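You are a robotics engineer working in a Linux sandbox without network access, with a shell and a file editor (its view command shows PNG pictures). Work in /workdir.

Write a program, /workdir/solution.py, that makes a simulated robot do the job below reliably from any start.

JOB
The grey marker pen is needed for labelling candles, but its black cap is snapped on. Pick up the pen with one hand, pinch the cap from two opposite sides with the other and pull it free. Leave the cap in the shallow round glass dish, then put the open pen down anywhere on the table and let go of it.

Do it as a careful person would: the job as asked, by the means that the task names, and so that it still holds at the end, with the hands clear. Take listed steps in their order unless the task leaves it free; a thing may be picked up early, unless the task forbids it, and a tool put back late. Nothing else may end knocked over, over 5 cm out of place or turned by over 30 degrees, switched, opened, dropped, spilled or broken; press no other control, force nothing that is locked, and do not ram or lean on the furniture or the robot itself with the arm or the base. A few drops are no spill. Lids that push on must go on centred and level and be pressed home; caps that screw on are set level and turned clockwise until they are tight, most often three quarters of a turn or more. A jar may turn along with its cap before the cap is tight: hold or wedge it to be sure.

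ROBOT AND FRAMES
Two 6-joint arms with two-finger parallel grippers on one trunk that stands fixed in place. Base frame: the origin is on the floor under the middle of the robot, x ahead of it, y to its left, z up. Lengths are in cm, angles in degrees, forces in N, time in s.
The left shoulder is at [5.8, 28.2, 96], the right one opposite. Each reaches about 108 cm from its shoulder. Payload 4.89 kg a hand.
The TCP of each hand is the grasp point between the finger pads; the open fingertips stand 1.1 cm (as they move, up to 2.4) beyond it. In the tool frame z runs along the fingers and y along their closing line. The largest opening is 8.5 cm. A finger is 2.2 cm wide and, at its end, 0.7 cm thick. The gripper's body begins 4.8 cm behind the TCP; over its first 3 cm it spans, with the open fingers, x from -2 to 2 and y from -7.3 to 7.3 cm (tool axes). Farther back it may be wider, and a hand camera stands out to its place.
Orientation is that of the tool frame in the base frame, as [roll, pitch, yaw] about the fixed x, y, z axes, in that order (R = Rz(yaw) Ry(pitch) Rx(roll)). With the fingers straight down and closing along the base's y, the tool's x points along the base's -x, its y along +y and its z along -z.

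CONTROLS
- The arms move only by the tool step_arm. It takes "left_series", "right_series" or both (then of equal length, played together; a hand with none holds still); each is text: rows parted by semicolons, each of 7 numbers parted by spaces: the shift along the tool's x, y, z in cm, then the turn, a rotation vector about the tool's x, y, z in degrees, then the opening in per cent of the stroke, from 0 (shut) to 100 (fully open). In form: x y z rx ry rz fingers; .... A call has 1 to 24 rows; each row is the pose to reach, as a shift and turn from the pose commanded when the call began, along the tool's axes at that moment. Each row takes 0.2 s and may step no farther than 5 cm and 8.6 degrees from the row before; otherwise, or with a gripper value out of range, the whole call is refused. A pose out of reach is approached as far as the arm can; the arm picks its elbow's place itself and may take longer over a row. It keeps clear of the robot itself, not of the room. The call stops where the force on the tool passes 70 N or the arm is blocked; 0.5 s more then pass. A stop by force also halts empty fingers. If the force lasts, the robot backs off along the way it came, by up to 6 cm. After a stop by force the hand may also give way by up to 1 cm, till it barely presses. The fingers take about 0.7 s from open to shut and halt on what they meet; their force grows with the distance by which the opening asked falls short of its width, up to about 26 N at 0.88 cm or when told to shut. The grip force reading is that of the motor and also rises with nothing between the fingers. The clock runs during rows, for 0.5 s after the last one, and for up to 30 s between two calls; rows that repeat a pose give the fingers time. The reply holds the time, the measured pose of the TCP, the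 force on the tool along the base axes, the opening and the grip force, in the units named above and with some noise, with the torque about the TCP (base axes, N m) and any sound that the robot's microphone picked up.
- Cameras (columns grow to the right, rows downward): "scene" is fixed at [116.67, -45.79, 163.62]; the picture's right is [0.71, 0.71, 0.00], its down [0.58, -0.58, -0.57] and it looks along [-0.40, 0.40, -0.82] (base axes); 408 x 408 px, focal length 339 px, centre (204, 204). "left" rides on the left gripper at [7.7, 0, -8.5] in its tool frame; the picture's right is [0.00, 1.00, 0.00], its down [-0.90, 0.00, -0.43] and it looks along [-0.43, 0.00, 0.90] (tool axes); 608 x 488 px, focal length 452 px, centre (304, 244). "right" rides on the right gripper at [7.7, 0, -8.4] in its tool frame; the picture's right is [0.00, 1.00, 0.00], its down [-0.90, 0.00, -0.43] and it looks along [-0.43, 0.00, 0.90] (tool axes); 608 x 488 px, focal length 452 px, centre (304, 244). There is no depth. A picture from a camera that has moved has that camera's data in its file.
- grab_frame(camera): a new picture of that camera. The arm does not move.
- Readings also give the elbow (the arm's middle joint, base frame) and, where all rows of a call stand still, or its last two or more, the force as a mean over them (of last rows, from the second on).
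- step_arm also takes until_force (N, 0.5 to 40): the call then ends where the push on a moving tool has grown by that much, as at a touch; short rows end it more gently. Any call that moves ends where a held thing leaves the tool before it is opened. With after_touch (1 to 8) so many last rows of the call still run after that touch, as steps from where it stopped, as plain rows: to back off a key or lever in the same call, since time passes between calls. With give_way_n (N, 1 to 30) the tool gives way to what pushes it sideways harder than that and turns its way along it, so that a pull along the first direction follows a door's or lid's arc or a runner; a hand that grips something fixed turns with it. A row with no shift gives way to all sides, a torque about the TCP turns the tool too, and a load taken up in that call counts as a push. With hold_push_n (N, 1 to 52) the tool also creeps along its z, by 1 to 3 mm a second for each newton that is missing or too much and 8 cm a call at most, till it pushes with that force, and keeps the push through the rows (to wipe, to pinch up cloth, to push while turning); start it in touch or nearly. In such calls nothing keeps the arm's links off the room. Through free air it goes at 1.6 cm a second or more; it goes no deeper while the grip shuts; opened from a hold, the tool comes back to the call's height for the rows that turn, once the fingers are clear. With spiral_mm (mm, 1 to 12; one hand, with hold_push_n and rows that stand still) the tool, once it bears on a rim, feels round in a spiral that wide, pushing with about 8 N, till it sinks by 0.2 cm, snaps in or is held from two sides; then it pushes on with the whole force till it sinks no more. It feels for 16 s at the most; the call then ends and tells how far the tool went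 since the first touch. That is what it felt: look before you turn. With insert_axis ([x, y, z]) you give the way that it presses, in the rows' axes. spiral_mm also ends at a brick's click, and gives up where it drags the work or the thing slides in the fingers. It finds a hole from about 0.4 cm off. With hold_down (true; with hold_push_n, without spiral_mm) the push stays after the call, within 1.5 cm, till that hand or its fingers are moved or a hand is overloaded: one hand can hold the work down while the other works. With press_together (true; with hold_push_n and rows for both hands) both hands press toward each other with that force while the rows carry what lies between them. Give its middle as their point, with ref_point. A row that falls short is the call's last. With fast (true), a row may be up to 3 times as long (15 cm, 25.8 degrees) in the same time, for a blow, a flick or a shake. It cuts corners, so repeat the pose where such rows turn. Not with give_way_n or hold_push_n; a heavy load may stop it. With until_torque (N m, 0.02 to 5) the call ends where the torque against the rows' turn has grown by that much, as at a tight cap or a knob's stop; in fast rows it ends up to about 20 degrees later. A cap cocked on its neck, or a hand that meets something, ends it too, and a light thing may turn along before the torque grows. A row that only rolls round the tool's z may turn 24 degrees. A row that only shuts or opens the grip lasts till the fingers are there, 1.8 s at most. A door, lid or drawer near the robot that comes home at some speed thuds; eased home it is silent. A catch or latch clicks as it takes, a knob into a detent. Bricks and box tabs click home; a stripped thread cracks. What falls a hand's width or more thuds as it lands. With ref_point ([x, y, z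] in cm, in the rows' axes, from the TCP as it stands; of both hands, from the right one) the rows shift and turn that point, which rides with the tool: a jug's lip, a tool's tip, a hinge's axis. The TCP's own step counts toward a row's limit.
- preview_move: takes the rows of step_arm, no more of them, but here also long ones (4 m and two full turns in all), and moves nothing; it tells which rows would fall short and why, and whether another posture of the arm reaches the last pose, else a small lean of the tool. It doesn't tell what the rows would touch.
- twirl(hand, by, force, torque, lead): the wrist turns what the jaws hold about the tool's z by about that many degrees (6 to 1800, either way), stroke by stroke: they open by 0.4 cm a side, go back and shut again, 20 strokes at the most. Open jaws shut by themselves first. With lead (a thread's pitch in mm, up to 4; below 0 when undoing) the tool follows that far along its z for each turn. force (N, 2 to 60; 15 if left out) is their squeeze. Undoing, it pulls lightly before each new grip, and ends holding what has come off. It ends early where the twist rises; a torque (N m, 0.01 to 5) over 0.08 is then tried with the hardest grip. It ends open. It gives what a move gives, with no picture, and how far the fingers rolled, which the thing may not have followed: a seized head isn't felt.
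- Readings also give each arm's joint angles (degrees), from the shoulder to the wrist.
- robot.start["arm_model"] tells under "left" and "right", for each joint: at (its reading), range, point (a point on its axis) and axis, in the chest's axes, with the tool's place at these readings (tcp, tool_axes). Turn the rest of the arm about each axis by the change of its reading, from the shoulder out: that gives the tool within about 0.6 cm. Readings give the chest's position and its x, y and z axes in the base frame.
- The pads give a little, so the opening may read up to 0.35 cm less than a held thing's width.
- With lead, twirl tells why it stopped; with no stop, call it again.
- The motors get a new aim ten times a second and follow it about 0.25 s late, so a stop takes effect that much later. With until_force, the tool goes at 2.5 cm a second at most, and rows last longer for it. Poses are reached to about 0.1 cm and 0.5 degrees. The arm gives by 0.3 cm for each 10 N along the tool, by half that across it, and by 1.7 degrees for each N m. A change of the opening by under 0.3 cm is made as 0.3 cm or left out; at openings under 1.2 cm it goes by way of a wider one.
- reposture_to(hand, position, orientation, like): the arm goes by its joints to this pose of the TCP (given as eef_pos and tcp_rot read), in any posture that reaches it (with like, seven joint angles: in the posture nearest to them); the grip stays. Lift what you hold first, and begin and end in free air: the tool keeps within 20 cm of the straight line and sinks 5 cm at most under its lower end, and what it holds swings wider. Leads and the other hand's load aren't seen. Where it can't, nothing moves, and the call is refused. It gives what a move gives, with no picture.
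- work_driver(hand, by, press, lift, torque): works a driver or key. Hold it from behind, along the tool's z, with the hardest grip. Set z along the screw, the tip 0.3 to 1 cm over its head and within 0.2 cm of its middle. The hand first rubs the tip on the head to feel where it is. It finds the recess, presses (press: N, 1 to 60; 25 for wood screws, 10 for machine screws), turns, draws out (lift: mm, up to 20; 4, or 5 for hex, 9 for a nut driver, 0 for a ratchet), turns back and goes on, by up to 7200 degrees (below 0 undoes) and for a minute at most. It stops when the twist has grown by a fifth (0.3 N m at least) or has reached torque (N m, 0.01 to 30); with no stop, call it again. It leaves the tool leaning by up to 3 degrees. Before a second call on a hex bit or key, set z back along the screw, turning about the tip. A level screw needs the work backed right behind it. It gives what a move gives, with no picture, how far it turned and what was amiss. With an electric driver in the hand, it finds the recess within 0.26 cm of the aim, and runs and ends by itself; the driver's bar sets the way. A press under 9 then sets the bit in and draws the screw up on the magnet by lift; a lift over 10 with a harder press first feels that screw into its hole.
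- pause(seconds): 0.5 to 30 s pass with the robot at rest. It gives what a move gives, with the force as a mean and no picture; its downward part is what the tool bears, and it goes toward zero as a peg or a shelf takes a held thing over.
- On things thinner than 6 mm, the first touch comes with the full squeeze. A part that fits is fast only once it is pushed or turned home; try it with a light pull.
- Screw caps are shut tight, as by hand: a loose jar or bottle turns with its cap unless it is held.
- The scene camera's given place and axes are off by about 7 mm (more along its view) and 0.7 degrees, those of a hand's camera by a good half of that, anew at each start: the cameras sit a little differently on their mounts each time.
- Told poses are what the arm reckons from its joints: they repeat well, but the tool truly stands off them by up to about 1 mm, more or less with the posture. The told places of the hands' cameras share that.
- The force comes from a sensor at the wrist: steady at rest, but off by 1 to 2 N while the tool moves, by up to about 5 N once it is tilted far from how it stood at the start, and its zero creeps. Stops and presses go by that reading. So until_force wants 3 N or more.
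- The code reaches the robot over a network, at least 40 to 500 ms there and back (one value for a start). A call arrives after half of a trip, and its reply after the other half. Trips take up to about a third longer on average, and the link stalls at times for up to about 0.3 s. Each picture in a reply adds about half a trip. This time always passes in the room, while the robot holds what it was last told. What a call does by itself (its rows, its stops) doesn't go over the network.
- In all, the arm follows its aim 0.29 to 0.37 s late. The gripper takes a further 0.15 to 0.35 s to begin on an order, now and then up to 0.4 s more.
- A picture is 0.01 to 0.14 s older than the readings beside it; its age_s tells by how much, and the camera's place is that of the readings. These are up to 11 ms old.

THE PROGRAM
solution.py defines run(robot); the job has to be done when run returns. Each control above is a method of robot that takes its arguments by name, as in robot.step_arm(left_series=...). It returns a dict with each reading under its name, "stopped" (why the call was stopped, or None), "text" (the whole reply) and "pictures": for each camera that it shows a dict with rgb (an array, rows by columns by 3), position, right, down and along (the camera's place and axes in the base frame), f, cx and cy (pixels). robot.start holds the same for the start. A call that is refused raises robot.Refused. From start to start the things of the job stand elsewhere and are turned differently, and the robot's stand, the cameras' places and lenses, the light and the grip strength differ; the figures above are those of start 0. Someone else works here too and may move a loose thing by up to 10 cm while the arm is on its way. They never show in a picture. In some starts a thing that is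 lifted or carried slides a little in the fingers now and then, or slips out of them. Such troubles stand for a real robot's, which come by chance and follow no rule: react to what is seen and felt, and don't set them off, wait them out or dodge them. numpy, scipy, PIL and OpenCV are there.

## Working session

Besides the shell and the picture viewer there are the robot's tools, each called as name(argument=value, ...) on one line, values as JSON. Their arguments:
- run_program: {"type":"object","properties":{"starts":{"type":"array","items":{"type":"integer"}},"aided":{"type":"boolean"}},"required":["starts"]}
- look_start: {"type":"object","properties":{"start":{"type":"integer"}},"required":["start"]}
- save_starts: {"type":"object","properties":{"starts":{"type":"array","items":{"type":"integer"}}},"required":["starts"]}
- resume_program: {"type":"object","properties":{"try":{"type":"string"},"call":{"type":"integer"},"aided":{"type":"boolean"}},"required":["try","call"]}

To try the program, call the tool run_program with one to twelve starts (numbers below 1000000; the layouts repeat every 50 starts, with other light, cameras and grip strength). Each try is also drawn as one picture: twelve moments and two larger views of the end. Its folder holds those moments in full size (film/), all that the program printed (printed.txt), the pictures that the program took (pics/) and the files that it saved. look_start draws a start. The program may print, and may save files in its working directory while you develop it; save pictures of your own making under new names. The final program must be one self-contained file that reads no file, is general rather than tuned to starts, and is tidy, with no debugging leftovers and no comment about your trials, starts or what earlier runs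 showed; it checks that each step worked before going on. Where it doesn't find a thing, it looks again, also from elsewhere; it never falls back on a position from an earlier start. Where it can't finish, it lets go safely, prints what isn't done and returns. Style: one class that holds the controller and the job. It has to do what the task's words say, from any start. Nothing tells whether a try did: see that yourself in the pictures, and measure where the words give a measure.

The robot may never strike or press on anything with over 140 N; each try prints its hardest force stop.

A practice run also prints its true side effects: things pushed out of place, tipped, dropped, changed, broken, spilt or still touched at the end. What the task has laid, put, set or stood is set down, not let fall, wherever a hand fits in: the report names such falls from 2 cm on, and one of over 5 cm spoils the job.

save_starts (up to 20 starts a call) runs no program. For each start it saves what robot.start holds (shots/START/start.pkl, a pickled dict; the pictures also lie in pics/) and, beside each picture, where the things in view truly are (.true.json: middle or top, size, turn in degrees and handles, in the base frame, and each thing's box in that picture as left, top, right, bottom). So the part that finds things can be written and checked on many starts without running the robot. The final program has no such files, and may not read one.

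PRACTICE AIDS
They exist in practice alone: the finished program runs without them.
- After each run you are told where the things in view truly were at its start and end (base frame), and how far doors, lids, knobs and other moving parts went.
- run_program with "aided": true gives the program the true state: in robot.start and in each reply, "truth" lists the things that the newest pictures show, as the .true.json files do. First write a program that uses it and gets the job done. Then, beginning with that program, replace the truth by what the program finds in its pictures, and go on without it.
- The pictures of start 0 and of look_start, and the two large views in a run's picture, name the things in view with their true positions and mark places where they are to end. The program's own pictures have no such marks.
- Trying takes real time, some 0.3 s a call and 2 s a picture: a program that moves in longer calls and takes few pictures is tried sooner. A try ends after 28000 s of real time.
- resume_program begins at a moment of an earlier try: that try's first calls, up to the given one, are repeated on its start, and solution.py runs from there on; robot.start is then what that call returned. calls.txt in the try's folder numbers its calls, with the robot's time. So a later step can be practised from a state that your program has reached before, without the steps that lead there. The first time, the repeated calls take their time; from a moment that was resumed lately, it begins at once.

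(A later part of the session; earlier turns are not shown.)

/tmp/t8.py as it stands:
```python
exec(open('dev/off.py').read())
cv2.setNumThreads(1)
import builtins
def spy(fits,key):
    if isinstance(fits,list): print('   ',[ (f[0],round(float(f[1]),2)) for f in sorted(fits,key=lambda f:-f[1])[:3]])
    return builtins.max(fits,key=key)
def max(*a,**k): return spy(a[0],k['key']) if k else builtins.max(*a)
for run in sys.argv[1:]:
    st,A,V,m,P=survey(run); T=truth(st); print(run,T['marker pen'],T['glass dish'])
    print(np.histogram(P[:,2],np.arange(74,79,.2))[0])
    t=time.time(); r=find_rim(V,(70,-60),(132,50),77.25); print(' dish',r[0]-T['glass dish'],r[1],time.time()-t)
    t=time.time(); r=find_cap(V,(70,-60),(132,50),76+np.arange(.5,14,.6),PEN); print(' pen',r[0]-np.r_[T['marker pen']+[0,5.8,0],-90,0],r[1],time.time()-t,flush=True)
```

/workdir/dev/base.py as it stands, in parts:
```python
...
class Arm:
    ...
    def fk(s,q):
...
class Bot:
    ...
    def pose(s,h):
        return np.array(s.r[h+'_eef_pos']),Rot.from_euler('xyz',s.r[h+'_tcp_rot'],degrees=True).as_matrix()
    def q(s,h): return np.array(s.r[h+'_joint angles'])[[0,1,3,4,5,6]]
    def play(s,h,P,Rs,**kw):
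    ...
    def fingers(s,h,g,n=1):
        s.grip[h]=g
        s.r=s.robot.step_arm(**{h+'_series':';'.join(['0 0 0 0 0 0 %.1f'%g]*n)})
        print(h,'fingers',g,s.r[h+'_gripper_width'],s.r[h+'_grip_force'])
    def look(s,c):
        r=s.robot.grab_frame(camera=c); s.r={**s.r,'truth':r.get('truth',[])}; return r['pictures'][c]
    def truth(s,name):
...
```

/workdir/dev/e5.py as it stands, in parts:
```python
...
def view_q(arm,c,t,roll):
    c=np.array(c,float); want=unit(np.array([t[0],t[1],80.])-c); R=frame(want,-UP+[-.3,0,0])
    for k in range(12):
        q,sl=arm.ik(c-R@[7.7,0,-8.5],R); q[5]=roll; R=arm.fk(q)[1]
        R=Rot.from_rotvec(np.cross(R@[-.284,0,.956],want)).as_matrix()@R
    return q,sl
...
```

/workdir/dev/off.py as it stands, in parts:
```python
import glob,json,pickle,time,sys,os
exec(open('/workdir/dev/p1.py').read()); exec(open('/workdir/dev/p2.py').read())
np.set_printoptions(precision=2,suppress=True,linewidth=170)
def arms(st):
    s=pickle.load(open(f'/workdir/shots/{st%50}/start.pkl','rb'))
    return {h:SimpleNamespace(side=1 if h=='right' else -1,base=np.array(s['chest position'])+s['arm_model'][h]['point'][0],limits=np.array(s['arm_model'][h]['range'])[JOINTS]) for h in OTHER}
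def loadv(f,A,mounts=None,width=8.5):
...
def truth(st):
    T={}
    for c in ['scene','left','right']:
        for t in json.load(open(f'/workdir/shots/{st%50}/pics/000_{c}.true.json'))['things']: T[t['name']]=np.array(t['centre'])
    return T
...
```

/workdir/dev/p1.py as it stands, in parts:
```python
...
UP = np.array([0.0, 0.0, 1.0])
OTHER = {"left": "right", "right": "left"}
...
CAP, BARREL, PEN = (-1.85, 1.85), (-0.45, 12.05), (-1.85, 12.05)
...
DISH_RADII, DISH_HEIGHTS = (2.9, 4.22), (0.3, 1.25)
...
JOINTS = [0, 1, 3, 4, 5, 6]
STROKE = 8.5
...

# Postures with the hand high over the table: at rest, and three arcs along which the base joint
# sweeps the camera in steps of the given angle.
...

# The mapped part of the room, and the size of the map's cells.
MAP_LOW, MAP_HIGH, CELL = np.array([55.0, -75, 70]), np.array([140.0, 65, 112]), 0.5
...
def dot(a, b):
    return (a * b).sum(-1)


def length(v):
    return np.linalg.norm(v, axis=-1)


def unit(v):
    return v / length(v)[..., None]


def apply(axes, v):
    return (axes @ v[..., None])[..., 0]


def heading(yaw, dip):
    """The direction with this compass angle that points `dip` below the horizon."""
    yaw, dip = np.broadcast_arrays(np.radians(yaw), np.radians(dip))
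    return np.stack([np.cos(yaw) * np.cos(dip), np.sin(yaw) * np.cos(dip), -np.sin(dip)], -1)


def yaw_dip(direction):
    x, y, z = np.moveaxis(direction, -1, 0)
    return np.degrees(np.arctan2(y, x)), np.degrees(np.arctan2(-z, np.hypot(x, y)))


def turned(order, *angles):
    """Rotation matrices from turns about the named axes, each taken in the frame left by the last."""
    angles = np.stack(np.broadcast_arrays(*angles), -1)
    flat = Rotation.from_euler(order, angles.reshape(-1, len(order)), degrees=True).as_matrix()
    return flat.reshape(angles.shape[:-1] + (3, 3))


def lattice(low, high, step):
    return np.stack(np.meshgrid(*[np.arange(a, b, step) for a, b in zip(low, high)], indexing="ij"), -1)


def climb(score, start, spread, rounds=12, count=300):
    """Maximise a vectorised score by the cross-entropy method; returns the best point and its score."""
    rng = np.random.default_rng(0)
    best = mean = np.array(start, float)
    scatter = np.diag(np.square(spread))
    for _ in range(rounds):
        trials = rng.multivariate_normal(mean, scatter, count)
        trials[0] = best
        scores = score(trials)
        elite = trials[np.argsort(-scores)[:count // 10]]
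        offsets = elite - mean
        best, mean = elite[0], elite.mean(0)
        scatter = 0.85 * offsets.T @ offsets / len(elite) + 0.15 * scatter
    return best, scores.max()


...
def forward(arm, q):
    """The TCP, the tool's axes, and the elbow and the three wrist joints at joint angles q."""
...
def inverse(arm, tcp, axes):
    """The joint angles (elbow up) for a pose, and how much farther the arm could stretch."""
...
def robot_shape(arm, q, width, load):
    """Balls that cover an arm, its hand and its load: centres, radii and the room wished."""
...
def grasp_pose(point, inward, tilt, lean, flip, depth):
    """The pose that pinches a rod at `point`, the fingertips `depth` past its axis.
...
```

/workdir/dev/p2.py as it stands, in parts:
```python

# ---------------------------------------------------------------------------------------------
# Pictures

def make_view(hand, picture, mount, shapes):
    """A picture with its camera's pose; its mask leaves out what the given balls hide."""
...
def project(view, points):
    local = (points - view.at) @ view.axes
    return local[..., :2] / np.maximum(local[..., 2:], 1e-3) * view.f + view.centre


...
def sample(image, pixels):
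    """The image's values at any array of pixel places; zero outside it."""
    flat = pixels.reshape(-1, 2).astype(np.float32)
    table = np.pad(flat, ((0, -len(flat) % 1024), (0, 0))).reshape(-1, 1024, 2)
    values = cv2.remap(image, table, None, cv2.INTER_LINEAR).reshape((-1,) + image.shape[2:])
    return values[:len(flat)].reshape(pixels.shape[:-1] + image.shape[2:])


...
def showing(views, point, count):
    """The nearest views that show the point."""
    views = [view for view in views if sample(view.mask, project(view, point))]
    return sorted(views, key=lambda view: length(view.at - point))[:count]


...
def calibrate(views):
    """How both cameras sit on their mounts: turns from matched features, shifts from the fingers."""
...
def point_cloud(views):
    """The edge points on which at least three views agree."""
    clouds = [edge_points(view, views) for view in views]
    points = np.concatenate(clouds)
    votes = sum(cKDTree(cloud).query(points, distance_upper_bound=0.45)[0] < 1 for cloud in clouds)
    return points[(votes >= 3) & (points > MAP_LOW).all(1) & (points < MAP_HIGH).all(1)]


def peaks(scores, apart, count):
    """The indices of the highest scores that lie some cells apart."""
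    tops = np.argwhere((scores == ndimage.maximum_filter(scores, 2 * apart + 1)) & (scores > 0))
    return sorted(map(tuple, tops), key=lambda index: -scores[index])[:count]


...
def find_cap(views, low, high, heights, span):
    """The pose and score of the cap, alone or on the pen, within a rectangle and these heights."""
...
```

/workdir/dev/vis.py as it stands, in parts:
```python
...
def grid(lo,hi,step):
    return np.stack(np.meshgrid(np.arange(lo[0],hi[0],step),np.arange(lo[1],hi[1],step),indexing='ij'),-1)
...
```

```bash
cd /workdir; python3 - <<'E'
s=open('dev/p2.py').read()
s=s.replace('''    """The nearest views that show the point."""
    views = [view for view in views if sample(view.mask, project(view, point))]
    return sorted(views, key=lambda view: length(view.at - point))[:count]
''','''    """Some of the views that show the point: near ones, from directions as different as may be."""
    def worth(view):
        sight = unit(point - view.at)
        return min((length(sight - unit(point - other.at)) for other in chosen), default=1) / length(point - view.at)

    views, chosen = [view for view in views if sample(view.mask, project(view, point))], []
    for _ in range(min(count, len(views))):
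        chosen.append(max(views, key=worth))
    return chosen
''')
open('dev/p2.py','w').write(s)
s=open('/tmp/t8.py').read()
s=s.replace("if k else builtins.max(*a)","if k and isinstance(a[0][0],tuple) else builtins.max(*a,**k)").replace("    print(np.histogram(P[:,2],np.arange(74,79,.2))[0])\n","").replace("(70,-60),(132,50),76+","(70,-50),(118,45),76+")
open('/tmp/t8.py','w').write(s)
E
python3 /tmp/t8.py 012_start{1,8} 011_start{1,8,3,5} >/tmp/a & python3 /tmp/t8.py 012_start{10,17} 011_start{10,12,14,15} >/tmp/b; wait; cat /tmp/a /tmp/b | sed 's/array//g'
```

```text
012_start1 [102.    2.2  85. ] [117.8  -1.2  76.7]
    [(([118.01,  -1.43,  77.03]), 0.72), (([102.2 ,   2.84,  76.71]), 0.32), (([ 97.24, -14.54,  77.13]), 0.27)]
 dish [ 0.21 -0.23  0.33] 0.7162092649019681 3.495788097381592
    [(([101.86,   7.87,  85.36, 270.07,  -2.35]), 0.73), (([110.47, -14.1 ,  86.56, 281.9 ,   2.29]), 0.57), (([112.59,  28.16,  82.03, 253.45, -15.7 ]), 0.54)]
 pen [ -0.14  -0.13   0.36 360.07  -2.35] 0.72932176332216 5.064741611480713
012_start8 [102.   -2.8  85. ] [122.1 -25.   76.7]
    [(([122.22, -25.15,  77.  ]), 0.55), (([102.1 ,  -2.03,  76.67]), 0.31), (([ 97.53, -19.38,  76.67]), 0.21)]
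 dish [ 0.12 -0.15  0.3 ] 0.5548332950525117 3.7152299880981445
    [(([101.9 ,   3.06,  85.38, 269.7 ,  -3.57]), 0.72), (([110.95, -20.33,  85.94, 107.32,  -9.87]), 0.56), (([112.56,  23.44,  82.02, 258.15, -16.39]), 0.54)]
 pen [ -0.1    0.06   0.38 359.7   -3.57] 0.7248469275700882 5.240978479385376
011_start1 [102.    2.2  85. ] [117.8  -1.2  76.7]
    [(([117.57,  -1.15,  77.74]), 0.56), (([ 97.22, -14.29,  77.41]), 0.27), (([102.  ,   2.94,  77.63]), 0.21)]
 dish [-0.23  0.05  1.04] 0.5644722211478961 2.690416097640991
    [(([101.72,   7.9 ,  85.36, 271.49,   1.21]), 0.73), (([110.74, -15.26,  86.65, 105.87,  -1.88]), 0.58), (([110.36, -13.54,  86.62, 104.79,   4.02]), 0.57)]
 pen [ -0.28  -0.1    0.36 361.49   1.21] 0.7322851572833265 4.760170221328735
011_start8 [102.   -2.8  85. ] [122.1 -25.   76.7]
    [(([122.12, -25.01,  77.19]), 0.36), (([ 97.29, -19.42,  77.12]), 0.28), (([102.07,  -2.08,  76.88]), 0.26)]
 dish [ 0.02 -0.01  0.49] 0.3568721482106701 2.5487427711486816
    [(([101.82,   2.89,  85.18, 270.52,  -1.1 ]), 0.71), (([110.59, -18.81,  86.3 , 108.07,  -6.23]), 0.55), (([112.58,  22.68,  81.8 , 230.69, -17.  ]), 0.55)]
 pen [ -0.18  -0.11   0.18 360.52  -1.1 ] 0.7095406322673592 5.057283401489258
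011_start3 [97.   2.2 85. ] [116.9 -21.1  76.7]
    [(([116.69, -20.93,  77.35]), 0.51), (([ 91.97, -14.3 ,  77.49]), 0.28), (([ 91.39, -52.14,  76.56]), 0.24)]
 dish [-0.21  0.17  0.65] 0.5127377602760529 2.4638168811798096
    [(([ 96.62,   7.98,  85.25, 271.25,   0.64]), 0.76), (([105.3 , -13.54,  86.41, 283.2 ,   1.49]), 0.55), (([104.07, -40.57,  78.07,  -8.51,  16.68]), 0.53)]
 pen [ -0.38  -0.02   0.25 361.25   0.64] 0.7602033174954927 4.624220132827759
011_start5 [102.   -2.8  85. ] [115.  -29.9  76.7]
    [(([115.05, -29.77,  77.3 ]), 0.61), (([102.08,  -1.86,  76.82]), 0.3), (([ 97.27, -19.32,  77.48]), 0.27)]
 dish [0.05 0.13 0.6 ] 0.6084295049443975 2.4505128860473633
    [(([102.01,   3.11,  84.94, 270.15,  -0.01]), 0.72), (([110.23, -17.96,  86.59, 283.34,   1.65]), 0.59), (([112.19,  23.54,  82.18, 269.01,  -0.88]), 0.53)]
 pen [  0.01   0.11  -0.06 360.15  -0.01] 0.7160452919864609 4.742052793502808
012_start10 [92.  -2.8 85. ] [105.  -29.9  76.7]
    [(([105.04, -29.86,  77.41]), 0.76), (([ 87.26, -19.4 ,  77.41]), 0.38), (([92.08, -2.  , 77.14]), 0.3)]
 dish [0.04 0.04 0.71] 0.7556366479697347 3.974663257598877
    [(([ 91.91,   2.95,  85.38, 270.85,   0.89]), 0.66), (([114.87, -38.03,  85.3 ,  69.19,   3.67]), 0.58), (([100.49, -19.  ,  86.58, 280.32,  -0.77]), 0.57)]
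 pen [ -0.09  -0.05   0.38 360.85   0.89] 0.6631875585337155 5.761783599853516
012_start17 [97.   2.2 85. ] [110.  -24.8  76.7]
    [(([109.96, -24.79,  77.34]), 0.68), (([96.97,  2.99, 77.13]), 0.3), (([ 92.1 , -14.36,  77.32]), 0.23)]
 dish [-0.04  0.01  0.64] 0.6819503139442121 3.6861491203308105
    [(([ 96.77,   8.03,  85.39, 270.89,   1.05]), 0.71), (([116.1 ,  42.93,  76.32, 169.38,   1.96]), 0.56), (([105.51, -14.09,  86.48, 279.78,  -1.26]), 0.54)]
 pen [ -0.23   0.03   0.39 360.89   1.05] 0.7141693773380456 5.251013517379761
011_start10 [92.  -2.8 85. ] [105.  -29.9  76.7]
    [(([105.02, -29.89,  77.4 ]), 0.75), (([92.08, -2.01, 77.29]), 0.26), (([ 87.21, -19.4 ,  77.35]), 0.26)]
 dish [0.02 0.01 0.7 ] 0.7457285779587766 2.7230212688446045
    [(([ 91.9 ,   2.93,  85.23, 270.88,   0.62]), 0.73), (([116.97, -18.63,  77.75, 176.02,  35.08]), 0.58), (([100.51, -18.87,  86.42, 282.14,  -2.51]), 0.56)]
 pen [ -0.1   -0.07   0.23 360.88   0.62] 0.7281960962960166 4.5530760288238525
011_start12 [97.   7.2 85. ] [110.  -19.9  76.7]
    [(([110.06, -19.93,  77.36]), 0.62), (([97.11,  7.94, 76.98]), 0.27), (([92.28, -9.42, 77.63]), 0.27)]
 dish [ 0.06 -0.03  0.66] 0.6175915555798368 2.541565418243408
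    [(([ 97.04,  12.93,  84.99, 270.29,  -0.59]), 0.66), (([116.04,  -0.92,  88.68, 258.58,  -5.95]), 0.59), (([103.96, -49.8 ,  86.5 , 230.93,   1.79]), 0.55)]
 pen [  0.04  -0.07  -0.01 360.29  -0.59] 0.6570734201299472 4.462014198303223
011_start14 [92.   7.2 85. ] [105.  -19.9  76.7]
    [(([104.82, -19.86,  77.3 ]), 0.56), (([91.84,  7.89, 77.17]), 0.3), (([87.05, -9.46, 77.2 ]), 0.26)]
 dish [-0.18  0.04  0.6 ] 0.5647857732214276 2.666909694671631
    [(([ 91.8 ,  12.9 ,  85.11, 270.31,   0.75]), 0.68), (([113.72, -30.04,  85.17, 232.24, -14.5 ]), 0.56), (([ 99.85, -48.1 ,  86.69, 224.75, -10.13]), 0.55)]
 pen [ -0.2   -0.1    0.11 360.31   0.75] 0.6827547845481652 4.56160831451416
011_start15 [102.    2.2  85. ] [115.  -24.9  76.7]
    [(([114.98, -24.77,  77.33]), 0.48), (([ 97.23, -14.38,  77.3 ]), 0.26), (([102.08,   3.1 ,  76.78]), 0.25)]
 dish [-0.02  0.13  0.63] 0.47993849070798683 2.7431905269622803
    [(([101.83,   8.07,  85.05, 271.35,   0.91]), 0.74), (([112.62,  28.57,  81.84, 259.01, -15.78]), 0.53), (([109.14, -40.59,  78.38,   0.38,   3.87]), 0.51)]
 pen [ -0.17   0.07   0.05 361.35   0.91] 0.7380480555210698 4.774697780609131
```

```bash
cd /workdir; cat > /tmp/t1.py <<'E'
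exec(open('dev/vis.py').read())
exec(open('dev/e5.py').read())
st=pickle.load(open('shots/0/start.pkl','rb'))
a=Arm(st,'right')
for c,t,roll in (((64,-28.6,129),(81,-28.6),0),((68,-28.6,129),(85,-28.6),0),((89,-27,129),(101,-27),168),((93,-27,129),(105,-27),168)):
    q,sl=view_q(a,c,t,roll); p,R,J=a.fk(q); print(q,sl,p,R[:,2])
E
python3 /tmp/t1.py
python3 - <<'E'
s=open('/workdir/dev/p1.py').read()
a=s.index('# Postures with the hand high'); b=s.index('# The mapped part')
s=s[:a]+'''# Postures with the hand high over the table: at rest, and two arcs along which the base joint
# sweeps the camera by the given step while the arm alternates between two postures.
REST = np.array([-20.0, 10, 80, 92, 90, 0])
ARCS = ((5.0, (25, 51, 77, 90, 0), (32, 39, 72, 90, 0)), (-3.7, (28, 60, 119, 90, 168), (35, 50, 116, 90, 168)))

'''+s[b:]
s=s.replace('''

# ---------------------------------------------------------------------------------------------
# Geometry''','''
BLOCKED = 100.0     # a plan that costs this much would touch something or is out of reach
OPEN = 3.6          # the opening with which a hand goes round the pen
STANDOFF = 7.0      # how far from its goal a hand stops to look
SIDESTEP = 3.5      # how far it steps to either side for two views
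PULL = 4.5          # how far the cap is pulled
LOOSE = 0.6         # how far short of its seat the cap hangs loosely on the nib
SAFE_SLOPE = 22.0   # the pen may point down this steeply and keep a loose cap


# ---------------------------------------------------------------------------------------------
# Geometry''',1)
s=s.replace('''def climb(score, start, spread, rounds=12, count=300):
    """Maximise a vectorised score by the cross-entropy method; returns the best point and its score."""''','''def climb(score, start, spread, rounds=12, count=300):
    """Maximise a vectorised score by the cross-entropy method; gives the best point and its score."""''')
s+='''

def carry_pose(load, middle, yaw, dip, roll):
    """The pose that brings a held part to this place and heading; at roll 0 the hand is above it."""
    side = np.array([0.0, 1, 0]) * np.sign(load.axis[0] + load.axis[2])
    side = unit(side - load.axis * dot(side, load.axis))
    axes = turned("ZYX", yaw, dip, 180 + roll) @ np.array([load.axis, side, np.cross(load.axis, side)])
    return middle - apply(axes, load.at), axes


def stretch(pen, span):
    """Points along a part of the pen at this pose (the cap's middle, yaw and dip)."""
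    return pen[..., None, :3] + heading(pen[..., 3:4], pen[..., 4:5]) * np.linspace(*span, 15)[:, None]
'''
open('/workdir/dev/p1.py','w').write(s)
s=open('/workdir/dev/p2.py').read().replace('stretch','lengthen')
open('/workdir/dev/p2.py','w').write(s)
E
cat > dev/p3.py <<'E'


# ---------------------------------------------------------------------------------------------
# The controller and the job

class Uncapper:
    """Does the job with two arms. A step that fails raises RuntimeError, which says what is amiss."""

    def __init__(self, robot):
        self.robot, self.reading = robot, robot.start
        chest, models = np.array(robot.start["chest position"]), robot.start["arm_model"]
        self.arms = {hand: SimpleNamespace(side=side, base=chest + models[hand]["point"][0],
                                           limits=np.array(models[hand]["range"])[JOINTS])
                     for hand, side in (("left", -1), ("right", 1))}
        self.opening = dict.fromkeys(OTHER, STROKE)
        self.load = dict.fromkeys(OTHER)
        self.mounts = {hand: np.zeros(6) for hand in OTHER}
        self.table = self.dish = self.pen = self.points = self.distances = self.bare = None
        self.loose = False

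    # Readings ----------------------------------------------------------------------------------

    def pose(self, hand):
        axes = Rotation.from_euler("xyz", self.reading[hand + "_tcp_rot"], degrees=True).as_matrix()
        return np.array(self.reading[hand + "_eef_pos"]), axes

    def joints(self, hand):
        return np.array(self.reading[hand + "_joint angles"])[JOINTS]

    def width(self, hand):
        return float(np.clip(self.reading[hand + "_gripper_width"], 0, STROKE))

    def shape(self, hand):
        return robot_shape(self.arms[hand], self.joints(hand), self.width(hand), None)

    def held_pose(self, hand):
        """The pose of the part in this hand: the cap's middle, yaw and dip."""
        (tcp, axes), load = self.pose(hand), self.load[hand]
        return np.r_[tcp + axes @ load.at, yaw_dip(axes @ load.axis)]

    def hold(self, hand, pen, span):
        """Note that this hand holds that part of the pen, which has the given pose."""
        tcp, axes = self.pose(hand)
        self.load[hand] = SimpleNamespace(at=(pen[:3] - tcp) @ axes, axis=heading(*pen[3:]) @ axes, span=span)

    def look(self, hand):
        picture = self.robot.grab_frame(camera=hand)["pictures"][hand]
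        return make_view(hand, picture, self.mounts[hand], [self.shape(each) for each in OTHER])

    # The room ----------------------------------------------------------------------------------

    def draw_map(self):
        """Turn the edge points into distances from the clutter and from the rim of the bare table."""
        points = self.points
        if self.pen is not None:
            points = points[cKDTree(stretch(self.pen, PEN)).query(points)[0] > 1.6]
        in_dish = (length(points[:, :2] - self.dish[:2]) < DISH_RADII[1] + 0.8) & (points[:, 2] < self.table + 3)
        cells = ((points - MAP_LOW) / CELL).astype(int)
        size = ((MAP_HIGH - MAP_LOW) / CELL).astype(int)
        tops = np.zeros(size[:2])
        np.maximum.at(tops, tuple(cells[:, :2].T), np.where(in_dish, self.table, points[:, 2]))
        patches = ndimage.label(ndimage.binary_dilation(tops > 0), np.ones((3, 3)))[0]
        tops[np.bincount(patches.ravel())[patches] < 40] = 0
        solid = np.where(tops > self.table + 1, tops, 0)[..., None] > MAP_LOW[2] + CELL * (np.arange(size[2]) + 0.25)
        self.distances = ndimage.distance_transform_edt(~solid, sampling=CELL)
        top = cv2.fillConvexPoly(np.zeros(size[:2], np.uint8), cv2.convexHull(cv2.findNonZero(np.uint8(tops > 0))), 1)
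        self.bare = ndimage.distance_transform_edt((top > 0) & (tops == 0), sampling=CELL)

    @staticmethod
    def read_map(grid, points):
        cells = (points[..., :grid.ndim] - MAP_LOW[:grid.ndim]) / CELL - 0.5
        return ndimage.map_coordinates(grid, np.moveaxis(cells, -1, 0), order=1, mode="nearest")

    def floor(self, points):
        """The height of the table, or of the dish, under these points."""
        radius = length(points[..., :2] - self.dish[:2])
        return self.table + np.interp(radius, [*DISH_RADII, 4.8, 5.2], [*DISH_HEIGHTS, DISH_HEIGHTS[1], 0])

    # Planning ----------------------------------------------------------------------------------

    def crowding(self, hand, q, width, load, rival=None):
        """The cost of postures: it grows as the arm nears the room, the other arm or its limits."""
        arm = self.arms[hand]
        centres, radii, wishes = robot_shape(arm, q, width, load)
        others, other_radii, _ = rival or self.shape(OTHER[hand])
        near, others = centres.astype(np.float32), np.swapaxes(others, -1, -2).astype(np.float32)
        squares = dot(near, near)[..., None] + (others ** 2).sum(-2, keepdims=True) - 2 * near @ others
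        gaps = (np.sqrt(np.abs(squares)) - other_radii.astype(np.float32)).min(-1) - radii - 0.7
        if self.distances is not None:
            gaps = np.minimum(gaps, self.read_map(self.distances, centres) - radii)
            gaps = np.minimum(gaps, 4 * (centres[..., 2] - self.floor(centres) - radii))
        play = np.minimum(q - arm.limits[:, 0], arm.limits[:, 1] - q).min(-1)
        play = np.minimum(play, 55 - np.abs(q[..., 4] - 90))
        room = np.concatenate([gaps / wishes, (play[..., None] - 1)], -1)
        return np.exp(-np.maximum(room, 0)).sum(-1) + BLOCKED * ((room < 0).any(-1) + np.maximum(-room, 0).sum(-1))

    def pose_cost(self, hand, tcps, axes, width, load, rival=None):
        """The cost of passing through some poses, which lie along the last but one axis of `tcps`."""
        q, slack = inverse(self.arms[hand], tcps, axes)
        costs = self.crowding(hand, q, width, load, rival) + np.exp(-np.maximum(slack, 0))
        costs += BLOCKED * (slack < 0.25) * (1.25 - slack) + BLOCKED * (np.abs(q[..., 5] - q[..., :1, 5]) > 150)
        return costs.max(-1) + 0.3 * costs.mean(-1)

    def approach_cost(self, hand, tcp, axes, rival=None):
        """The cost of looking at a grasp from both sides and closing in on it."""
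        offsets = np.array([(0, 0, 0), (0, 0, -1.5), (0, 0, -4), (0, SIDESTEP, -STANDOFF), (0, -SIDESTEP, -STANDOFF)])
        axes = axes[..., None, :, :]
        return self.pose_cost(hand, tcp[..., None, :] + apply(axes, offsets), axes, OPEN, None, rival)

    @staticmethod
    def cheapest(cost, starts, spread, what):
        """The cheapest choice found from these starts."""
        plans = [climb(lambda trials: -cost(*trials.T), start, spread, 22, 240) for start in starts]
        choice, score = max(plans, key=lambda plan: plan[1])
        if -score >= BLOCKED:
            raise RuntimeError("there is no room or reach to " + what)
        return choice

    def plan_pick(self, hand, pen, span, end):
        """The pose that pinches the lying part near its first (0) or last (1) end."""
        axis = heading(*pen[3:])
        inward = axis * (1 - 2 * end)

        def grasp(tilt, lean, depth, inset, flip):
            point = pen[:3] + axis * span[end] + inward * inset[..., None]
            return grasp_pose(point, inward, tilt, lean, 180 * (flip > 0), depth)

        def cost(tilt, lean, depth, inset, flip):
            awkward = (tilt / 60) ** 2 + (lean / 25) ** 2 + 6 * (depth - 1) ** 2 + 6 * (inset - 1.4) ** 2
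            unsafe = (depth < 0.2) | (inset < 0.6) | (inset > 2.0)
            return self.approach_cost(hand, *grasp(tilt, lean, depth, inset, flip)) + awkward + BLOCKED * unsafe

        starts = [(0, 0, 0.8, 1.2, flip) for flip in (-1, 1)]
        return grasp(*map(np.array, self.cheapest(cost, starts, (35, 20, 0.25, 0.3, 0), "pick the pen up")))

    def plan_handover(self, giver, grip):
        """The pose in which one hand holds the pen level and low over bare table for the other."""
        taker, load = OTHER[giver], self.load[giver]

        def poses(x, y, z, yaw, roll, tilt):
            pen = np.stack([x, y, z, yaw, 0 * x], -1)
            return pen, carry_pose(load, pen[..., :3], yaw, 0, roll), grip(pen, tilt)

        def cost(x, y, z, yaw, roll, tilt):
            pen, (tcp, axes), (other_tcp, other_axes) = poses(x, y, z, yaw, roll, tilt)
            q = inverse(self.arms[giver], tcp, axes)[0][:, None]
            other_q = inverse(self.arms[taker], other_tcp, other_axes)[0][:, None]
            away = PULL * unit(pen[:, :3] - other_tcp + tcp - pen[:, :3])
            total = self.pose_cost(giver, np.stack([tcp, tcp + away, tcp - STANDOFF * axes[..., 2]], 1), axes[:, None],
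                                   OPEN, load, robot_shape(self.arms[taker], other_q, OPEN, None))
            total += self.approach_cost(taker, other_tcp, other_axes, robot_shape(self.arms[giver], q, 1.0, None))
            total += 6 * np.exp(-self.read_map(self.bare, stretch(pen, PEN)) / 3).mean(-1)
            return total + 0.15 * (z - self.table) + (tilt / 15) ** 2

        x, y = self.bare_spot()
        starts = [(x, y, self.table + 14, yaw, 0, 0) for yaw in (-135, -45, 45, 135)]
        return poses(*map(np.array, self.cheapest(cost, starts, (6, 8, 6, 30, 25, 10), "pass the pen")))[1]

    def bare_spot(self):
        """A roomy spot of the table, not far from the robot's middle."""
        cells = lattice(MAP_LOW[:2], MAP_HIGH[:2], CELL)
        worth = np.minimum(self.bare, 8) - 0.08 * cells[..., 0] - 0.08 * np.abs(cells[..., 1])
        return cells[np.unravel_index(worth.argmax(), worth.shape)]

    def lowering_cost(self, hand, tcp, axes, load):
        tcps = tcp[:, None] + UP * np.array([[0], [2], [STANDOFF]])
        return self.pose_cost(hand, tcps, axes[:, None], 2.0, load)

    def plan_laying(self, hand):
        """The pose that lays the held pen flat on bare table."""
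        load = self.load[hand]

        def cost(x, y, z, yaw, roll):
            pen = np.stack([x, y, z, yaw, 0 * x], -1)
            bare = self.read_map(self.bare, stretch(pen, BARREL)).min(-1)
            total = self.lowering_cost(hand, *carry_pose(load, pen[:, :3], yaw, 0, roll), load)
            total += 10 * np.exp(-bare / 3) + BLOCKED * (bare < 1) + 0.01 * length(pen[:, :2] - now[:2])
            return total + 2 * (z - self.table) + (roll / 10) ** 2

        now = self.held_pose(hand)
        starts = [(*self.bare_spot(), self.table + 2, now[3] + turn, 0) for turn in (-60, 60)]
        x, y, z, yaw, roll = self.cheapest(cost, starts, (6, 8, 0.5, 40, 5), "lay the pen down")
        return carry_pose(load, np.array([x, y, z]), yaw, 0, roll)

    def plan_placing(self, hand, load):
        """The pose that sets the held cap down in the dish."""
        def cost(x, y, z, yaw, dip, roll):
            cap = np.stack([x, y, z, yaw, dip], -1)
            out = length(stretch(cap, CAP)[..., :2] - self.dish[:2]).max(-1)
            total = self.lowering_cost(hand, *carry_pose(load, cap[:, :3], yaw, dip, roll), load)
            return total + (out - CAP[1]) ** 2 + BLOCKED * ((out > 3.3) | (z > self.table + 2.8)) + 2 * (z - self.table)

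        bearing = yaw_dip(self.dish - self.arms[hand].base)[0]
        starts = [(*self.dish[:2], self.table + 2, bearing + turn, 0, 0) for turn in (-20, 20)]
        x, y, z, yaw, dip, roll = self.cheapest(cost, starts, (0.7, 0.7, 0.3, 15, 12, 10), "set the cap in the dish")
        return carry_pose(load, np.array([x, y, z]), yaw, dip, roll)

    def plan_tipping(self, hand, load):
        """Poses that bring the loose cap low over the dish and tip the pen till the cap slides off."""
        def poses(x, y, yaw, roll, hover, slope, back):
            zero = 0 * x
            heights = np.stack([hover, 0.4 * hover + 0.6, zero + 1, zero + 1.1, zero + 1.2], -1)
            slopes = np.stack([zero + SAFE_SLOPE - 3, 0.4 * (SAFE_SLOPE - 3) + 0.6 * slope, slope, zero + 37, zero + 44], -1)
            retreat = back[..., None] * [0, 0, 0, 0.4, 1]
            yaw = yaw[..., None]
            tips = np.stack(np.broadcast_arrays(x[..., None], y[..., None], self.table + 0.4 + heights), -1)
            tips = tips - heading(yaw, 0) * retreat[..., None]
            middles = tips + heading(yaw, slopes) * load.span[0]
            return carry_pose(load, middles, yaw + 180, -slopes, roll[..., None])

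        def cost(x, y, yaw, roll, hover, slope, back):
            landing = np.stack([x, y], -1) - heading(yaw, 0)[:, :2] * (0.8 + 0.4 * back[:, None])
            out = length(landing - self.dish[:2])
            total = self.pose_cost(hand, *poses(x, y, yaw, roll, hover, slope, back), 1.0, load)
            total += 1.5 * out ** 2 + back ** 2 + (roll / 15) ** 2 + 0.02 * (hover - 7) ** 2 + np.exp((slope - 30) / 2.5)
            return total + BLOCKED * ((out > 3.2) | (slope > 36) | (slope < 24) | (hover < 4))

        bearing = yaw_dip(self.dish - self.arms[hand].base)[0]
        starts = [(*self.dish[:2], bearing + turn, 0, 9, 29, 0) for turn in (-12, 12)]
        choice = self.cheapest(cost, starts, (1, 1, 10, 10, 3, 3, 0.7), "tip the cap into the dish")
        return poses(*map(np.array, choice))

    def plan_path(self, hand, goal):
        """Joint angles along a curve to the goal that keeps clear of everything."""
        start, load = self.joints(hand), self.load[hand]
        width = max(self.width(hand), self.opening[hand])

        def curve(bends, count):
            t = np.linspace(0, 1, count)[:, None]
            bends = bends[..., None, :]
            return start + t * (goal - start) + 3 * t * (1 - t) * ((1 - t) * bends[..., :6] + t * bends[..., 6:])

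        def cost(*bends):
            bends = np.stack(bends, -1)
            q = curve(bends, count)[:, 1:-1]
            costs = self.crowding(hand, q, width, load)
            if load and self.table:
                tcps, axes, _ = forward(self.arms[hand], q)
                costs += 0.03 * (tcps[..., 2] - self.table)
                if self.loose:
                    costs += BLOCKED * np.maximum(-yaw_dip(apply(axes, load.axis))[1] - SAFE_SLOPE, 0)
            return costs.max(-1) + costs.mean(-1) + dot(bends, bends) / 3000

        count = int(np.clip(np.abs(goal - start).max() / 4, 10, 26))
        bends = np.zeros(12)
        if cost(*bends[:, None])[0] > 2:
            bends = self.cheapest(cost, [bends], [8, 12, 12, 12, 10, 10] * 2, "move the %s arm" % hand)
        return curve(bends, 200)

    # Moving ------------------------------------------------------------------------------------

    def send(self, hand, tcps, axes, **options):
        """One call of step_arm; gives why it stopped, if it did."""
        tcp, frame = self.pose(hand)
        turns = Rotation.from_matrix(frame.T @ axes).as_rotvec(degrees=True)
        rows = np.c_[(tcps - tcp) @ frame, turns, np.full(len(tcps), 100 * self.opening[hand] / STROKE)]
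        series = "; ".join(" ".join("%.3f" % value for value in row) for row in rows)
        self.reading = self.robot.step_arm(**{hand + "_series": series}, **options)
        for each, load in self.load.items():
            if load and self.width(each) < 0.45:
                self.load[each] = None
                raise RuntimeError("the %s hand has lost what it held" % each)
        return self.reading["stopped"]

    def follow(self, hand, tcps, axes, step, **options):
        """Play a finely sampled path, easing in and out; gives why it stopped, if it did."""
        turns = np.degrees(Rotation.from_matrix(axes[1:] @ np.swapaxes(axes[:-1], 1, 2)).magnitude())
        effort = np.r_[0, np.cumsum(np.maximum(length(np.diff(tcps, axis=0)) / step, turns / 6.5) + 1e-9)]
        for marks in np.linspace(0, effort[-1], int(effort[-1] / 19) + 2)[:-1]:
            share = effort[-1] / (int(effort[-1] / 19) + 1)
            paces = np.r_[0.4, np.ones(int(share)), 0.45, 0.15]
            rows = np.searchsorted(effort, marks + share * np.cumsum(paces) / paces.sum() - 1e-6)
            stopped = self.send(hand, tcps[rows], axes[rows], **options)
            if stopped:
                return stopped
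        return None

    def straight(self, hand, tcp, axes=None, step=2.0, **options):
        start, frame = self.pose(hand)
        turn = np.zeros(3) if axes is None else Rotation.from_matrix(frame.T @ axes).as_rotvec()
        t = np.linspace(0, 1, 200)[:, None]
        frames = frame @ Rotation.from_rotvec(t * turn).as_matrix()
        return self.follow(hand, start + t * (tcp - start), frames, step, **options)

    def shift(self, hand, offset, step=2.0, **options):
        return self.straight(hand, self.pose(hand)[0] + offset, None, step, **options)

    def swing(self, hand, q):
        """Move through free air to these joint angles."""
        tcps, axes, _ = forward(self.arms[hand], self.plan_path(hand, q))
        stopped = self.follow(hand, tcps, axes, 1.6 if self.loose else 3.5)
        if length(self.pose(hand)[0] - tcps[-1]) > 1.5:
            raise RuntimeError("the %s arm did not get there (%s)" % (hand, stopped))

    def travel(self, hand, tcp, axes):
        self.swing(hand, inverse(self.arms[hand], tcp, axes)[0])

    def fingers(self, hand, opening):
        self.opening[hand] = opening
        tcp, axes = self.pose(hand)
        self.send(hand, tcp[None], axes[None])

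    def let_go(self, hand, away):
        """Open a little, so that what was held settles between the fingers, then wider, and leave."""
        self.load[hand] = None
        self.fingers(hand, self.width(hand) + 0.7)
        self.fingers(hand, 2.6)
        self.shift(hand, away)

    # Looking -----------------------------------------------------------------------------------

    def sweep(self, hand):
        """Pictures of the table along both arcs."""
        views = []
        for step, *postures in ARCS:
            for k in range(-5, 6):
                self.swing(hand, np.r_[k * step, postures[k % 2]] * [1, 1, 1, 1, 1, self.arms[hand].side])
                views.append(self.look(hand))
        self.swing(hand, REST)
        return views

    def survey(self):
        """Calibrate the cameras, map the table and find the dish and the pen."""
        self.swing("left", REST)
        views = self.sweep("right") + self.sweep("left")
        self.mounts = calibrate(views)
        self.points = point_cloud(views)
        counts, heights = np.histogram(self.points[:, 2], np.arange(MAP_LOW[2], MAP_HIGH[2], 0.2))
        counts = ndimage.gaussian_filter1d(counts, 1.5)
        self.table = heights[min(index for index, in peaks(counts - counts.max() / 2, 2, 9))]
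        self.dish, score = find_rim(views, (70, -60), (135, 50), self.table + DISH_HEIGHTS[1])
        if score < 0.4:
            raise RuntimeError("the dish is not to be seen")
        self.table = (self.table + self.dish[2] - DISH_HEIGHTS[1]) / 2
        self.pen, score = find_cap(views, (68, -50), (118, 45), self.table + np.arange(0.5, 14, 0.6), PEN)
        if score < 0.6:
            raise RuntimeError("the pen is not to be seen")
        self.draw_map()

    def look_around(self, hand, tcp, axes):
        """Two pictures, from either side of this pose; the hand ends there."""
        views = []
        for side in (1, -1):
            self.straight(hand, tcp + side * SIDESTEP * axes[:, 1], axes)
            views.append(self.look(hand))
        self.straight(hand, tcp, axes)
        return views

    def inspect(self, hand, tcp, axes, pen, span):
        """Go near a grasp and measure the pen's pose from there."""
        self.fingers(hand, OPEN)
        self.travel(hand, tcp - STANDOFF * axes[:, 2], axes)
        pen, score = fit_pen(self.look_around(hand, *self.pose(hand)), pen, (0.3, 0.3, 0.3, 2, 2), span)
        if score < 0.5:
            raise RuntimeError("the pen is not where it was")
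        return pen

    # The job -----------------------------------------------------------------------------------

    def pinch(self, hand, tcp, axes):
        self.straight(hand, tcp - 4 * axes[:, 2], axes)
        self.straight(hand, tcp, axes, 0.5, until_force=5)
        if length(self.pose(hand)[0] - tcp) > 0.6:
            raise RuntimeError("something is in the way of the %s hand" % hand)
        self.fingers(hand, 0)
        if not 0.6 < self.width(hand) < 1.7:
            raise RuntimeError("the %s hand has missed the pen" % hand)

    def pick(self, hand, span, end):
        self.pen = self.inspect(hand, *self.plan_pick(hand, self.pen, span, end), self.pen, span)
        self.pinch(hand, *self.plan_pick(hand, self.pen, span, end))
        self.hold(hand, self.pen, span)
        self.shift(hand, 5 * UP, 1.0)

    def join(self, giver, grip):
        """Hold the pen out and pinch it with the other hand too; gives the pen's pose."""
        taker, span = OTHER[giver], self.load[giver].span
        self.travel(giver, *self.plan_handover(giver, grip))
        pen = self.held_pose(giver)

        def grasp():
            def cost(tilt):
                return self.approach_cost(taker, *grip(pen, tilt)) + (tilt / 15) ** 2
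            return grip(pen, *self.cheapest(cost, [(0,)], (15,), "take the pen"))

        pen = self.inspect(taker, *grasp(), pen, span)
        self.hold(giver, pen, span)
        self.pinch(taker, *grasp())
        return pen

    def set_down(self, hand, tcp, axes):
        """Lower the load from above this pose till it touches, and let go."""
        self.straight(hand, tcp + UP, axes, 1.5)
        touched = self.straight(hand, tcp - 1.2 * UP, axes, 0.25, until_force=3)
        if not touched:
            raise RuntimeError("there is nothing under the %s hand" % hand)
        self.shift(hand, 0.1 * UP)
        self.let_go(hand, STANDOFF * UP)

    def aim_at_dish(self, hand, plan):
        """Go to the first of the poses planned for the dish, till it is seen to be where they expect it."""
        for _ in range(4):
            tcps, axes = plan()
            self.travel(hand, tcps[0], axes[0])
            expected = self.dish
            self.dish, score = find_rim([self.look(hand)], expected[:2] - 17, expected[:2] + 17, expected[2])
            if length(self.dish[:2] - expected[:2]) < 0.6:
                return tcps, axes
        raise RuntimeError("the dish is not to be seen")

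    def place_cap(self):
        def plan():
            tcp, axes = self.plan_placing("right", self.load["right"])
            return (tcp + STANDOFF * UP, tcp), (axes, axes)

        tcps, axes = self.aim_at_dish("right", plan)
        self.set_down("right", tcps[1], axes[1])

    def tip_cap(self):
        tcps, axes = self.aim_at_dish("right", lambda: self.plan_tipping("right", self.load["right"]))
        for tcp, frame in zip(tcps[1:], axes[1:]):
            self.straight("right", tcp, frame, 0.8)
        self.loose, self.load["right"].span = False, BARREL
        self.shift("right", 3 * heading(*self.held_pose("right")[3:]), 0.6)
        self.shift("right", STANDOFF * UP)

    def uncap_near(self):
        self.pick("left", PEN, 1)
        pen = self.join("left", cap_grip)
        self.hold("right", pen, CAP)
        self.shift("right", -PULL * heading(*pen[3:]), 0.4)
        self.load["left"].span = BARREL
        self.shift("right", -3 * heading(*pen[3:]))
        tcp, axes = self.plan_laying("left")
        self.place_cap()

    def uncap_far(self):
        self.pick("left", PEN, 0)
        pen = self.join("left", end_grip)
        self.hold("right", pen, (CAP[0] - LOOSE, BARREL[1]))
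        self.shift("left", -PULL * heading(*pen[3:]), 0.4)
        self.shift("left", (PULL - LOOSE) * heading(*pen[3:]), 0.4)
        self.loose = True
        self.let_go("left", -STANDOFF * self.pose("left")[1][:, 2])
        self.swing("left", REST)
        self.tip_cap()
        pen = self.join("right", middle_grip)
        self.hold("left", pen, BARREL)
        self.let_go("right", -STANDOFF * self.pose("right")[1][:, 2])

    def lay_pen(self):
        tcp, axes = self.plan_laying("left")
        self.travel("left", tcp + STANDOFF * UP, axes)
        self.set_down("left", tcp, axes)

    def within_reach(self):
        tcp, axes = cap_grip(np.zeros(5), 0)
        try:
            self.plan_placing("right", SimpleNamespace(at=-tcp @ axes, axis=axes[0], span=CAP))
        except RuntimeError:
            return False
        return True

    def work(self):
        self.survey()
        if self.within_reach():
            self.uncap_near()
        else:
            self.uncap_far()
        self.swing("right", REST)
        self.lay_pen()
        self.swing("left", REST)


def cap_grip(pen, tilt):
    """The cap, from behind and above, so that it lies flat while the hand reaches forward."""
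    axis = heading(pen[..., 3], pen[..., 4])
    return grasp_pose(pen[..., :3] + axis * (CAP[0] + 1.6), axis, tilt, 50, 0, 0.2)


def end_grip(pen, tilt):
    """The barrel's rear end, from behind, so that the pen lengthens the fingers."""
    axis = heading(pen[..., 3], pen[..., 4])
    return grasp_pose(pen[..., :3] + axis * (BARREL[1] - 1.6), -axis, tilt, 95, 0, 0)


def middle_grip(pen, tilt):
    """The front of the barrel, from above, with the camera toward the nib."""
    axis = heading(pen[..., 3], pen[..., 4])
    return grasp_pose(pen[..., :3] + axis * 4.5, -axis, tilt, -10, 0, 0.8)


def run(robot):
    Uncapper(robot).work()
E
cat > dev/sim.py <<'E'
exec(open('/workdir/dev/off.py').read()); exec(open('/workdir/dev/p3.py').read())
class Fake:
    """kinematic stand-in: plays rows exactly"""
    def __init__(s,st):
        s.start=pickle.load(open(f'/workdir/shots/{st%50}/start.pkl','rb')); s.r=dict(s.start); s.A=arms(st); s.log=[]
    def step_arm(s,**k):
        h='left' if 'left_series' in k else 'right'; rows=np.array([[float(x) for x in r.split()] for r in k[h+'_series'].split(';')])
        assert len(rows)<=24,len(rows)
        p=np.array(s.r[h+'_eef_pos']); R=Rotation.from_euler('xyz',s.r[h+'_tcp_rot'],degrees=True).as_matrix()
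        P=p+rows[:,:3]@R.T; Rs=R@Rotation.from_rotvec(rows[:,3:6],degrees=True).as_matrix()
        assert length(np.diff(np.r_[[p],P],axis=0)).max()<5
        Q=np.r_[[R],Rs]; assert np.degrees(Rotation.from_matrix(Q[1:]@Q[:-1].transpose(0,2,1)).magnitude()).max()<8.6
        q,sl=inverse(s.A[h],P,Rs); s.log+=[(h,x) for x in q]
        s.r=dict(s.r); s.r[h+'_eef_pos']=P[-1]; s.r[h+'_tcp_rot']=Rotation.from_matrix(Rs[-1]).as_euler('xyz',degrees=True)
        s.r[h+'_joint angles']=np.insert(q[-1],2,0); s.r[h+'_gripper_width']=max(1.0,rows[-1,6]*.085); s.r['stopped']='touch' if k.get('until_force')==3 else None
        return s.r
def offline(run):
    st=int(run.split('start')[1]); m,P=pickle.load(open(f'/workdir/dev/c_{run}.pkl','rb')); T=truth(st)
    u=Uncapper(Fake(st)); u.points=P; u.table=76.; u.dish=T['glass dish']+[0,0,.55]; u.pen=np.r_[T['marker pen']+[0,5.8,0],-90,0]; u.draw_map(); u.T=T
    return u
E
cat > /tmp/t9.py <<'E'
exec(open('dev/sim.py').read())
ch=Uncapper.cheapest
def cheapest(cost,starts,spread,what):
    t=time.time(); c=ch(cost,starts,spread,what); print('  ',what,c,'cost %.2f'%cost(*c[:,None])[0],'%.1fs'%(time.time()-t),flush=True); return c
Uncapper.cheapest=staticmethod(cheapest)
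Uncapper.survey=lambda s:(s.swing('left',REST),s.swing('right',REST))
Uncapper.look=lambda s,h:None
fit_pen=lambda v,p,s,sp:(p,1)
find_rim=lambda v,lo,hi,z:(np.r_[(lo+hi)/2,z],1)
for run in sys.argv[1:]:
    u=offline(run); print(run,u.pen,u.dish)
    try: u.work()
    except RuntimeError as e: print('FAIL',e)
E
export OMP_NUM_THREADS=1; python3 /tmp/t9.py 012_start{10,17} >/tmp/a 2>&1 & python3 /tmp/t9.py 012_start{1,8} >/tmp/b 2>&1; wait; cat /tmp/a /tmp/b
```

```text
[-0.   23.57 52.2  78.36 90.    0.  ] 8.315656849259298 [ 72.08 -28.6  120.86] [ 0.05  0.   -1.  ]
[-0.   30.68 41.43 74.7  90.    0.  ] 5.272202486385083 [ 76.08 -28.6  120.86] [ 0.05  0.   -1.  ]
[ -0.7   29.08  60.03 119.05  86.29 168.  ] 10.938506393459718 [ 86.74 -28.02 117.8 ] [ 0.5   0.06 -0.86]
[ -0.67  35.69  49.58 115.21  86.3  168.  ] 7.516680988792771 [ 90.75 -28.02 117.8 ] [ 0.5   0.06 -0.86]
012_start10 [ 92.   3.  85. -90.   0.] [105.   -29.9   77.25]
   set the cap in the dish [104.08 -29.51  77.45  41.77  13.   -12.16] cost 6.47 0.6s
   pick the pen up [-25.49  -3.52   0.91   1.28  -1.  ] cost 1.84 0.9s
   pick the pen up [-25.49  -3.52   0.91   1.28  -1.  ] cost 1.84 0.9s
   pass the pen [ 79.02   9.1   78.98  57.53 -49.6    0.62] cost 2.93 3.5s
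   move the left arm [-5.21 -5.87 -1.46  0.09  2.2  -0.91 -0.08 -3.61  1.68 -1.47 -0.91  0.88] cost 0.94 2.9s
   take the pen [0.48] cost 0.23 0.4s
   take the pen [0.48] cost 0.23 0.4s
   lay the pen down [80.75 10.81 77.36 90.   -0.03] cost 3.40 0.8s
   set the cap in the dish [104.08 -29.51  77.45  41.79  13.   -12.18] cost 6.47 0.6s
   move the right arm [ -1.95 -15.01  -6.34   2.69  -0.31  -0.16 -13.85  -8.5   12.67   1.2    6.19  -0.26] cost 1.42 0.9s
   lay the pen down [80.75 10.81 77.36 90.   -0.03] cost 3.40 0.7s
012_start17 [ 97.   8.  85. -90.   0.] [110.   -24.8   77.25]
   set the cap in the dish [109.45 -24.7   77.69  41.37  13.53 -20.9 ] cost 6.41 0.7s
   pick the pen up [-30.77  -2.09   0.84   1.38  -1.  ] cost 3.22 0.9s
   pick the pen up [-30.77  -2.09   0.84   1.38  -1.  ] cost 3.22 0.9s
   pass the pen [ 84.29  14.8   79.18  57.21 -53.55   0.4 ] cost 2.90 3.8s
   move the left arm [-5.77 -6.3  -1.72  0.3   2.11 -0.78 -0.27 -3.35  1.32 -1.19 -0.96  1.09] cost 0.97 2.8s
   take the pen [0.14] cost 0.26 0.4s
   take the pen [0.14] cost 0.26 0.4s
   lay the pen down [85.75 15.92 77.31 90.   -0.03] cost 3.32 0.7s
   set the cap in the dish [109.45 -24.7   77.69  41.38  13.54 -20.91] cost 6.41 0.6s
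   move the right arm [ 10.65  -0.47   4.01  -1.98  -1.67   0.01   3.41 -20.45  -0.29  -2.45   3.4    0.  ] cost 1.51 1.0s
   lay the pen down [85.75 15.92 77.31 90.   -0.04] cost 3.32 0.7s
012_start1 [102.   8.  85. -90.   0.] [117.8   -1.2   77.25]
   pick the pen up [29.52  8.81  0.83  1.17  1.  ] cost 4.63 1.1s
   pick the pen up [29.52  8.81  0.83  1.17  1.  ] cost 4.63 1.0s
   pass the pen [ 95.63  24.32  98.92 228.72  38.79   5.95] cost 5.39 3.5s
   take the pen [5.96] cost 0.35 0.4s
   take the pen [5.96] cost 0.35 0.4s
   tip the cap into the dish [118.04  -1.1   10.99  10.08   9.07  32.37   0.99] cost 12.51 1.2s
   move the right arm [ 3.46  1.66  4.61 -4.73 -0.01 -0.01 18.81 -8.77  0.99 -2.39 -1.22  0.28] cost 1.64 2.9s
   pass the pen [  90.16   29.84   93.37 -114.95 -172.74   -7.23] cost 6.39 3.6s
   take the pen [-7.23] cost 0.35 0.5s
   take the pen [-7.23] cost 0.35 0.4s
   lay the pen down [ 90.25  26.8   77.32 -90.     0.14] cost 3.40 0.8s
012_start8 [102.   3.  85. -90.   0.] [122.1  -25.    77.25]
   pick the pen up [31.66 13.9   0.87  1.23  1.  ] cost 2.79 0.9s
   pick the pen up [31.66 13.9   0.87  1.23  1.  ] cost 2.79 0.9s
   pass the pen [  95.54   16.34   98.61 -132.84   43.98    5.86] cost 5.36 3.9s
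   take the pen [5.86] cost 0.38 0.4s
   take the pen [5.86] cost 0.38 0.5s
   tip the cap into the dish [122.55 -24.87  24.64  -0.03   8.9   30.3    0.13] cost 4.00 1.2s
   move the right arm [  6.38   0.27   4.74  -3.81  -0.29  -0.06   0.39 -20.53  -3.56  -5.38   0.78   0.06] cost 2.04 3.0s
   pass the pen [  90.1    24.76   93.56 -116.46 -171.37   -8.36] cost 6.63 3.4s
   take the pen [-8.35] cost 0.44 0.4s
   take the pen [-8.35] cost 0.44 0.4s
   lay the pen down [ 90.75  22.3   77.32 -90.     0.28] cost 3.37 0.7s
```

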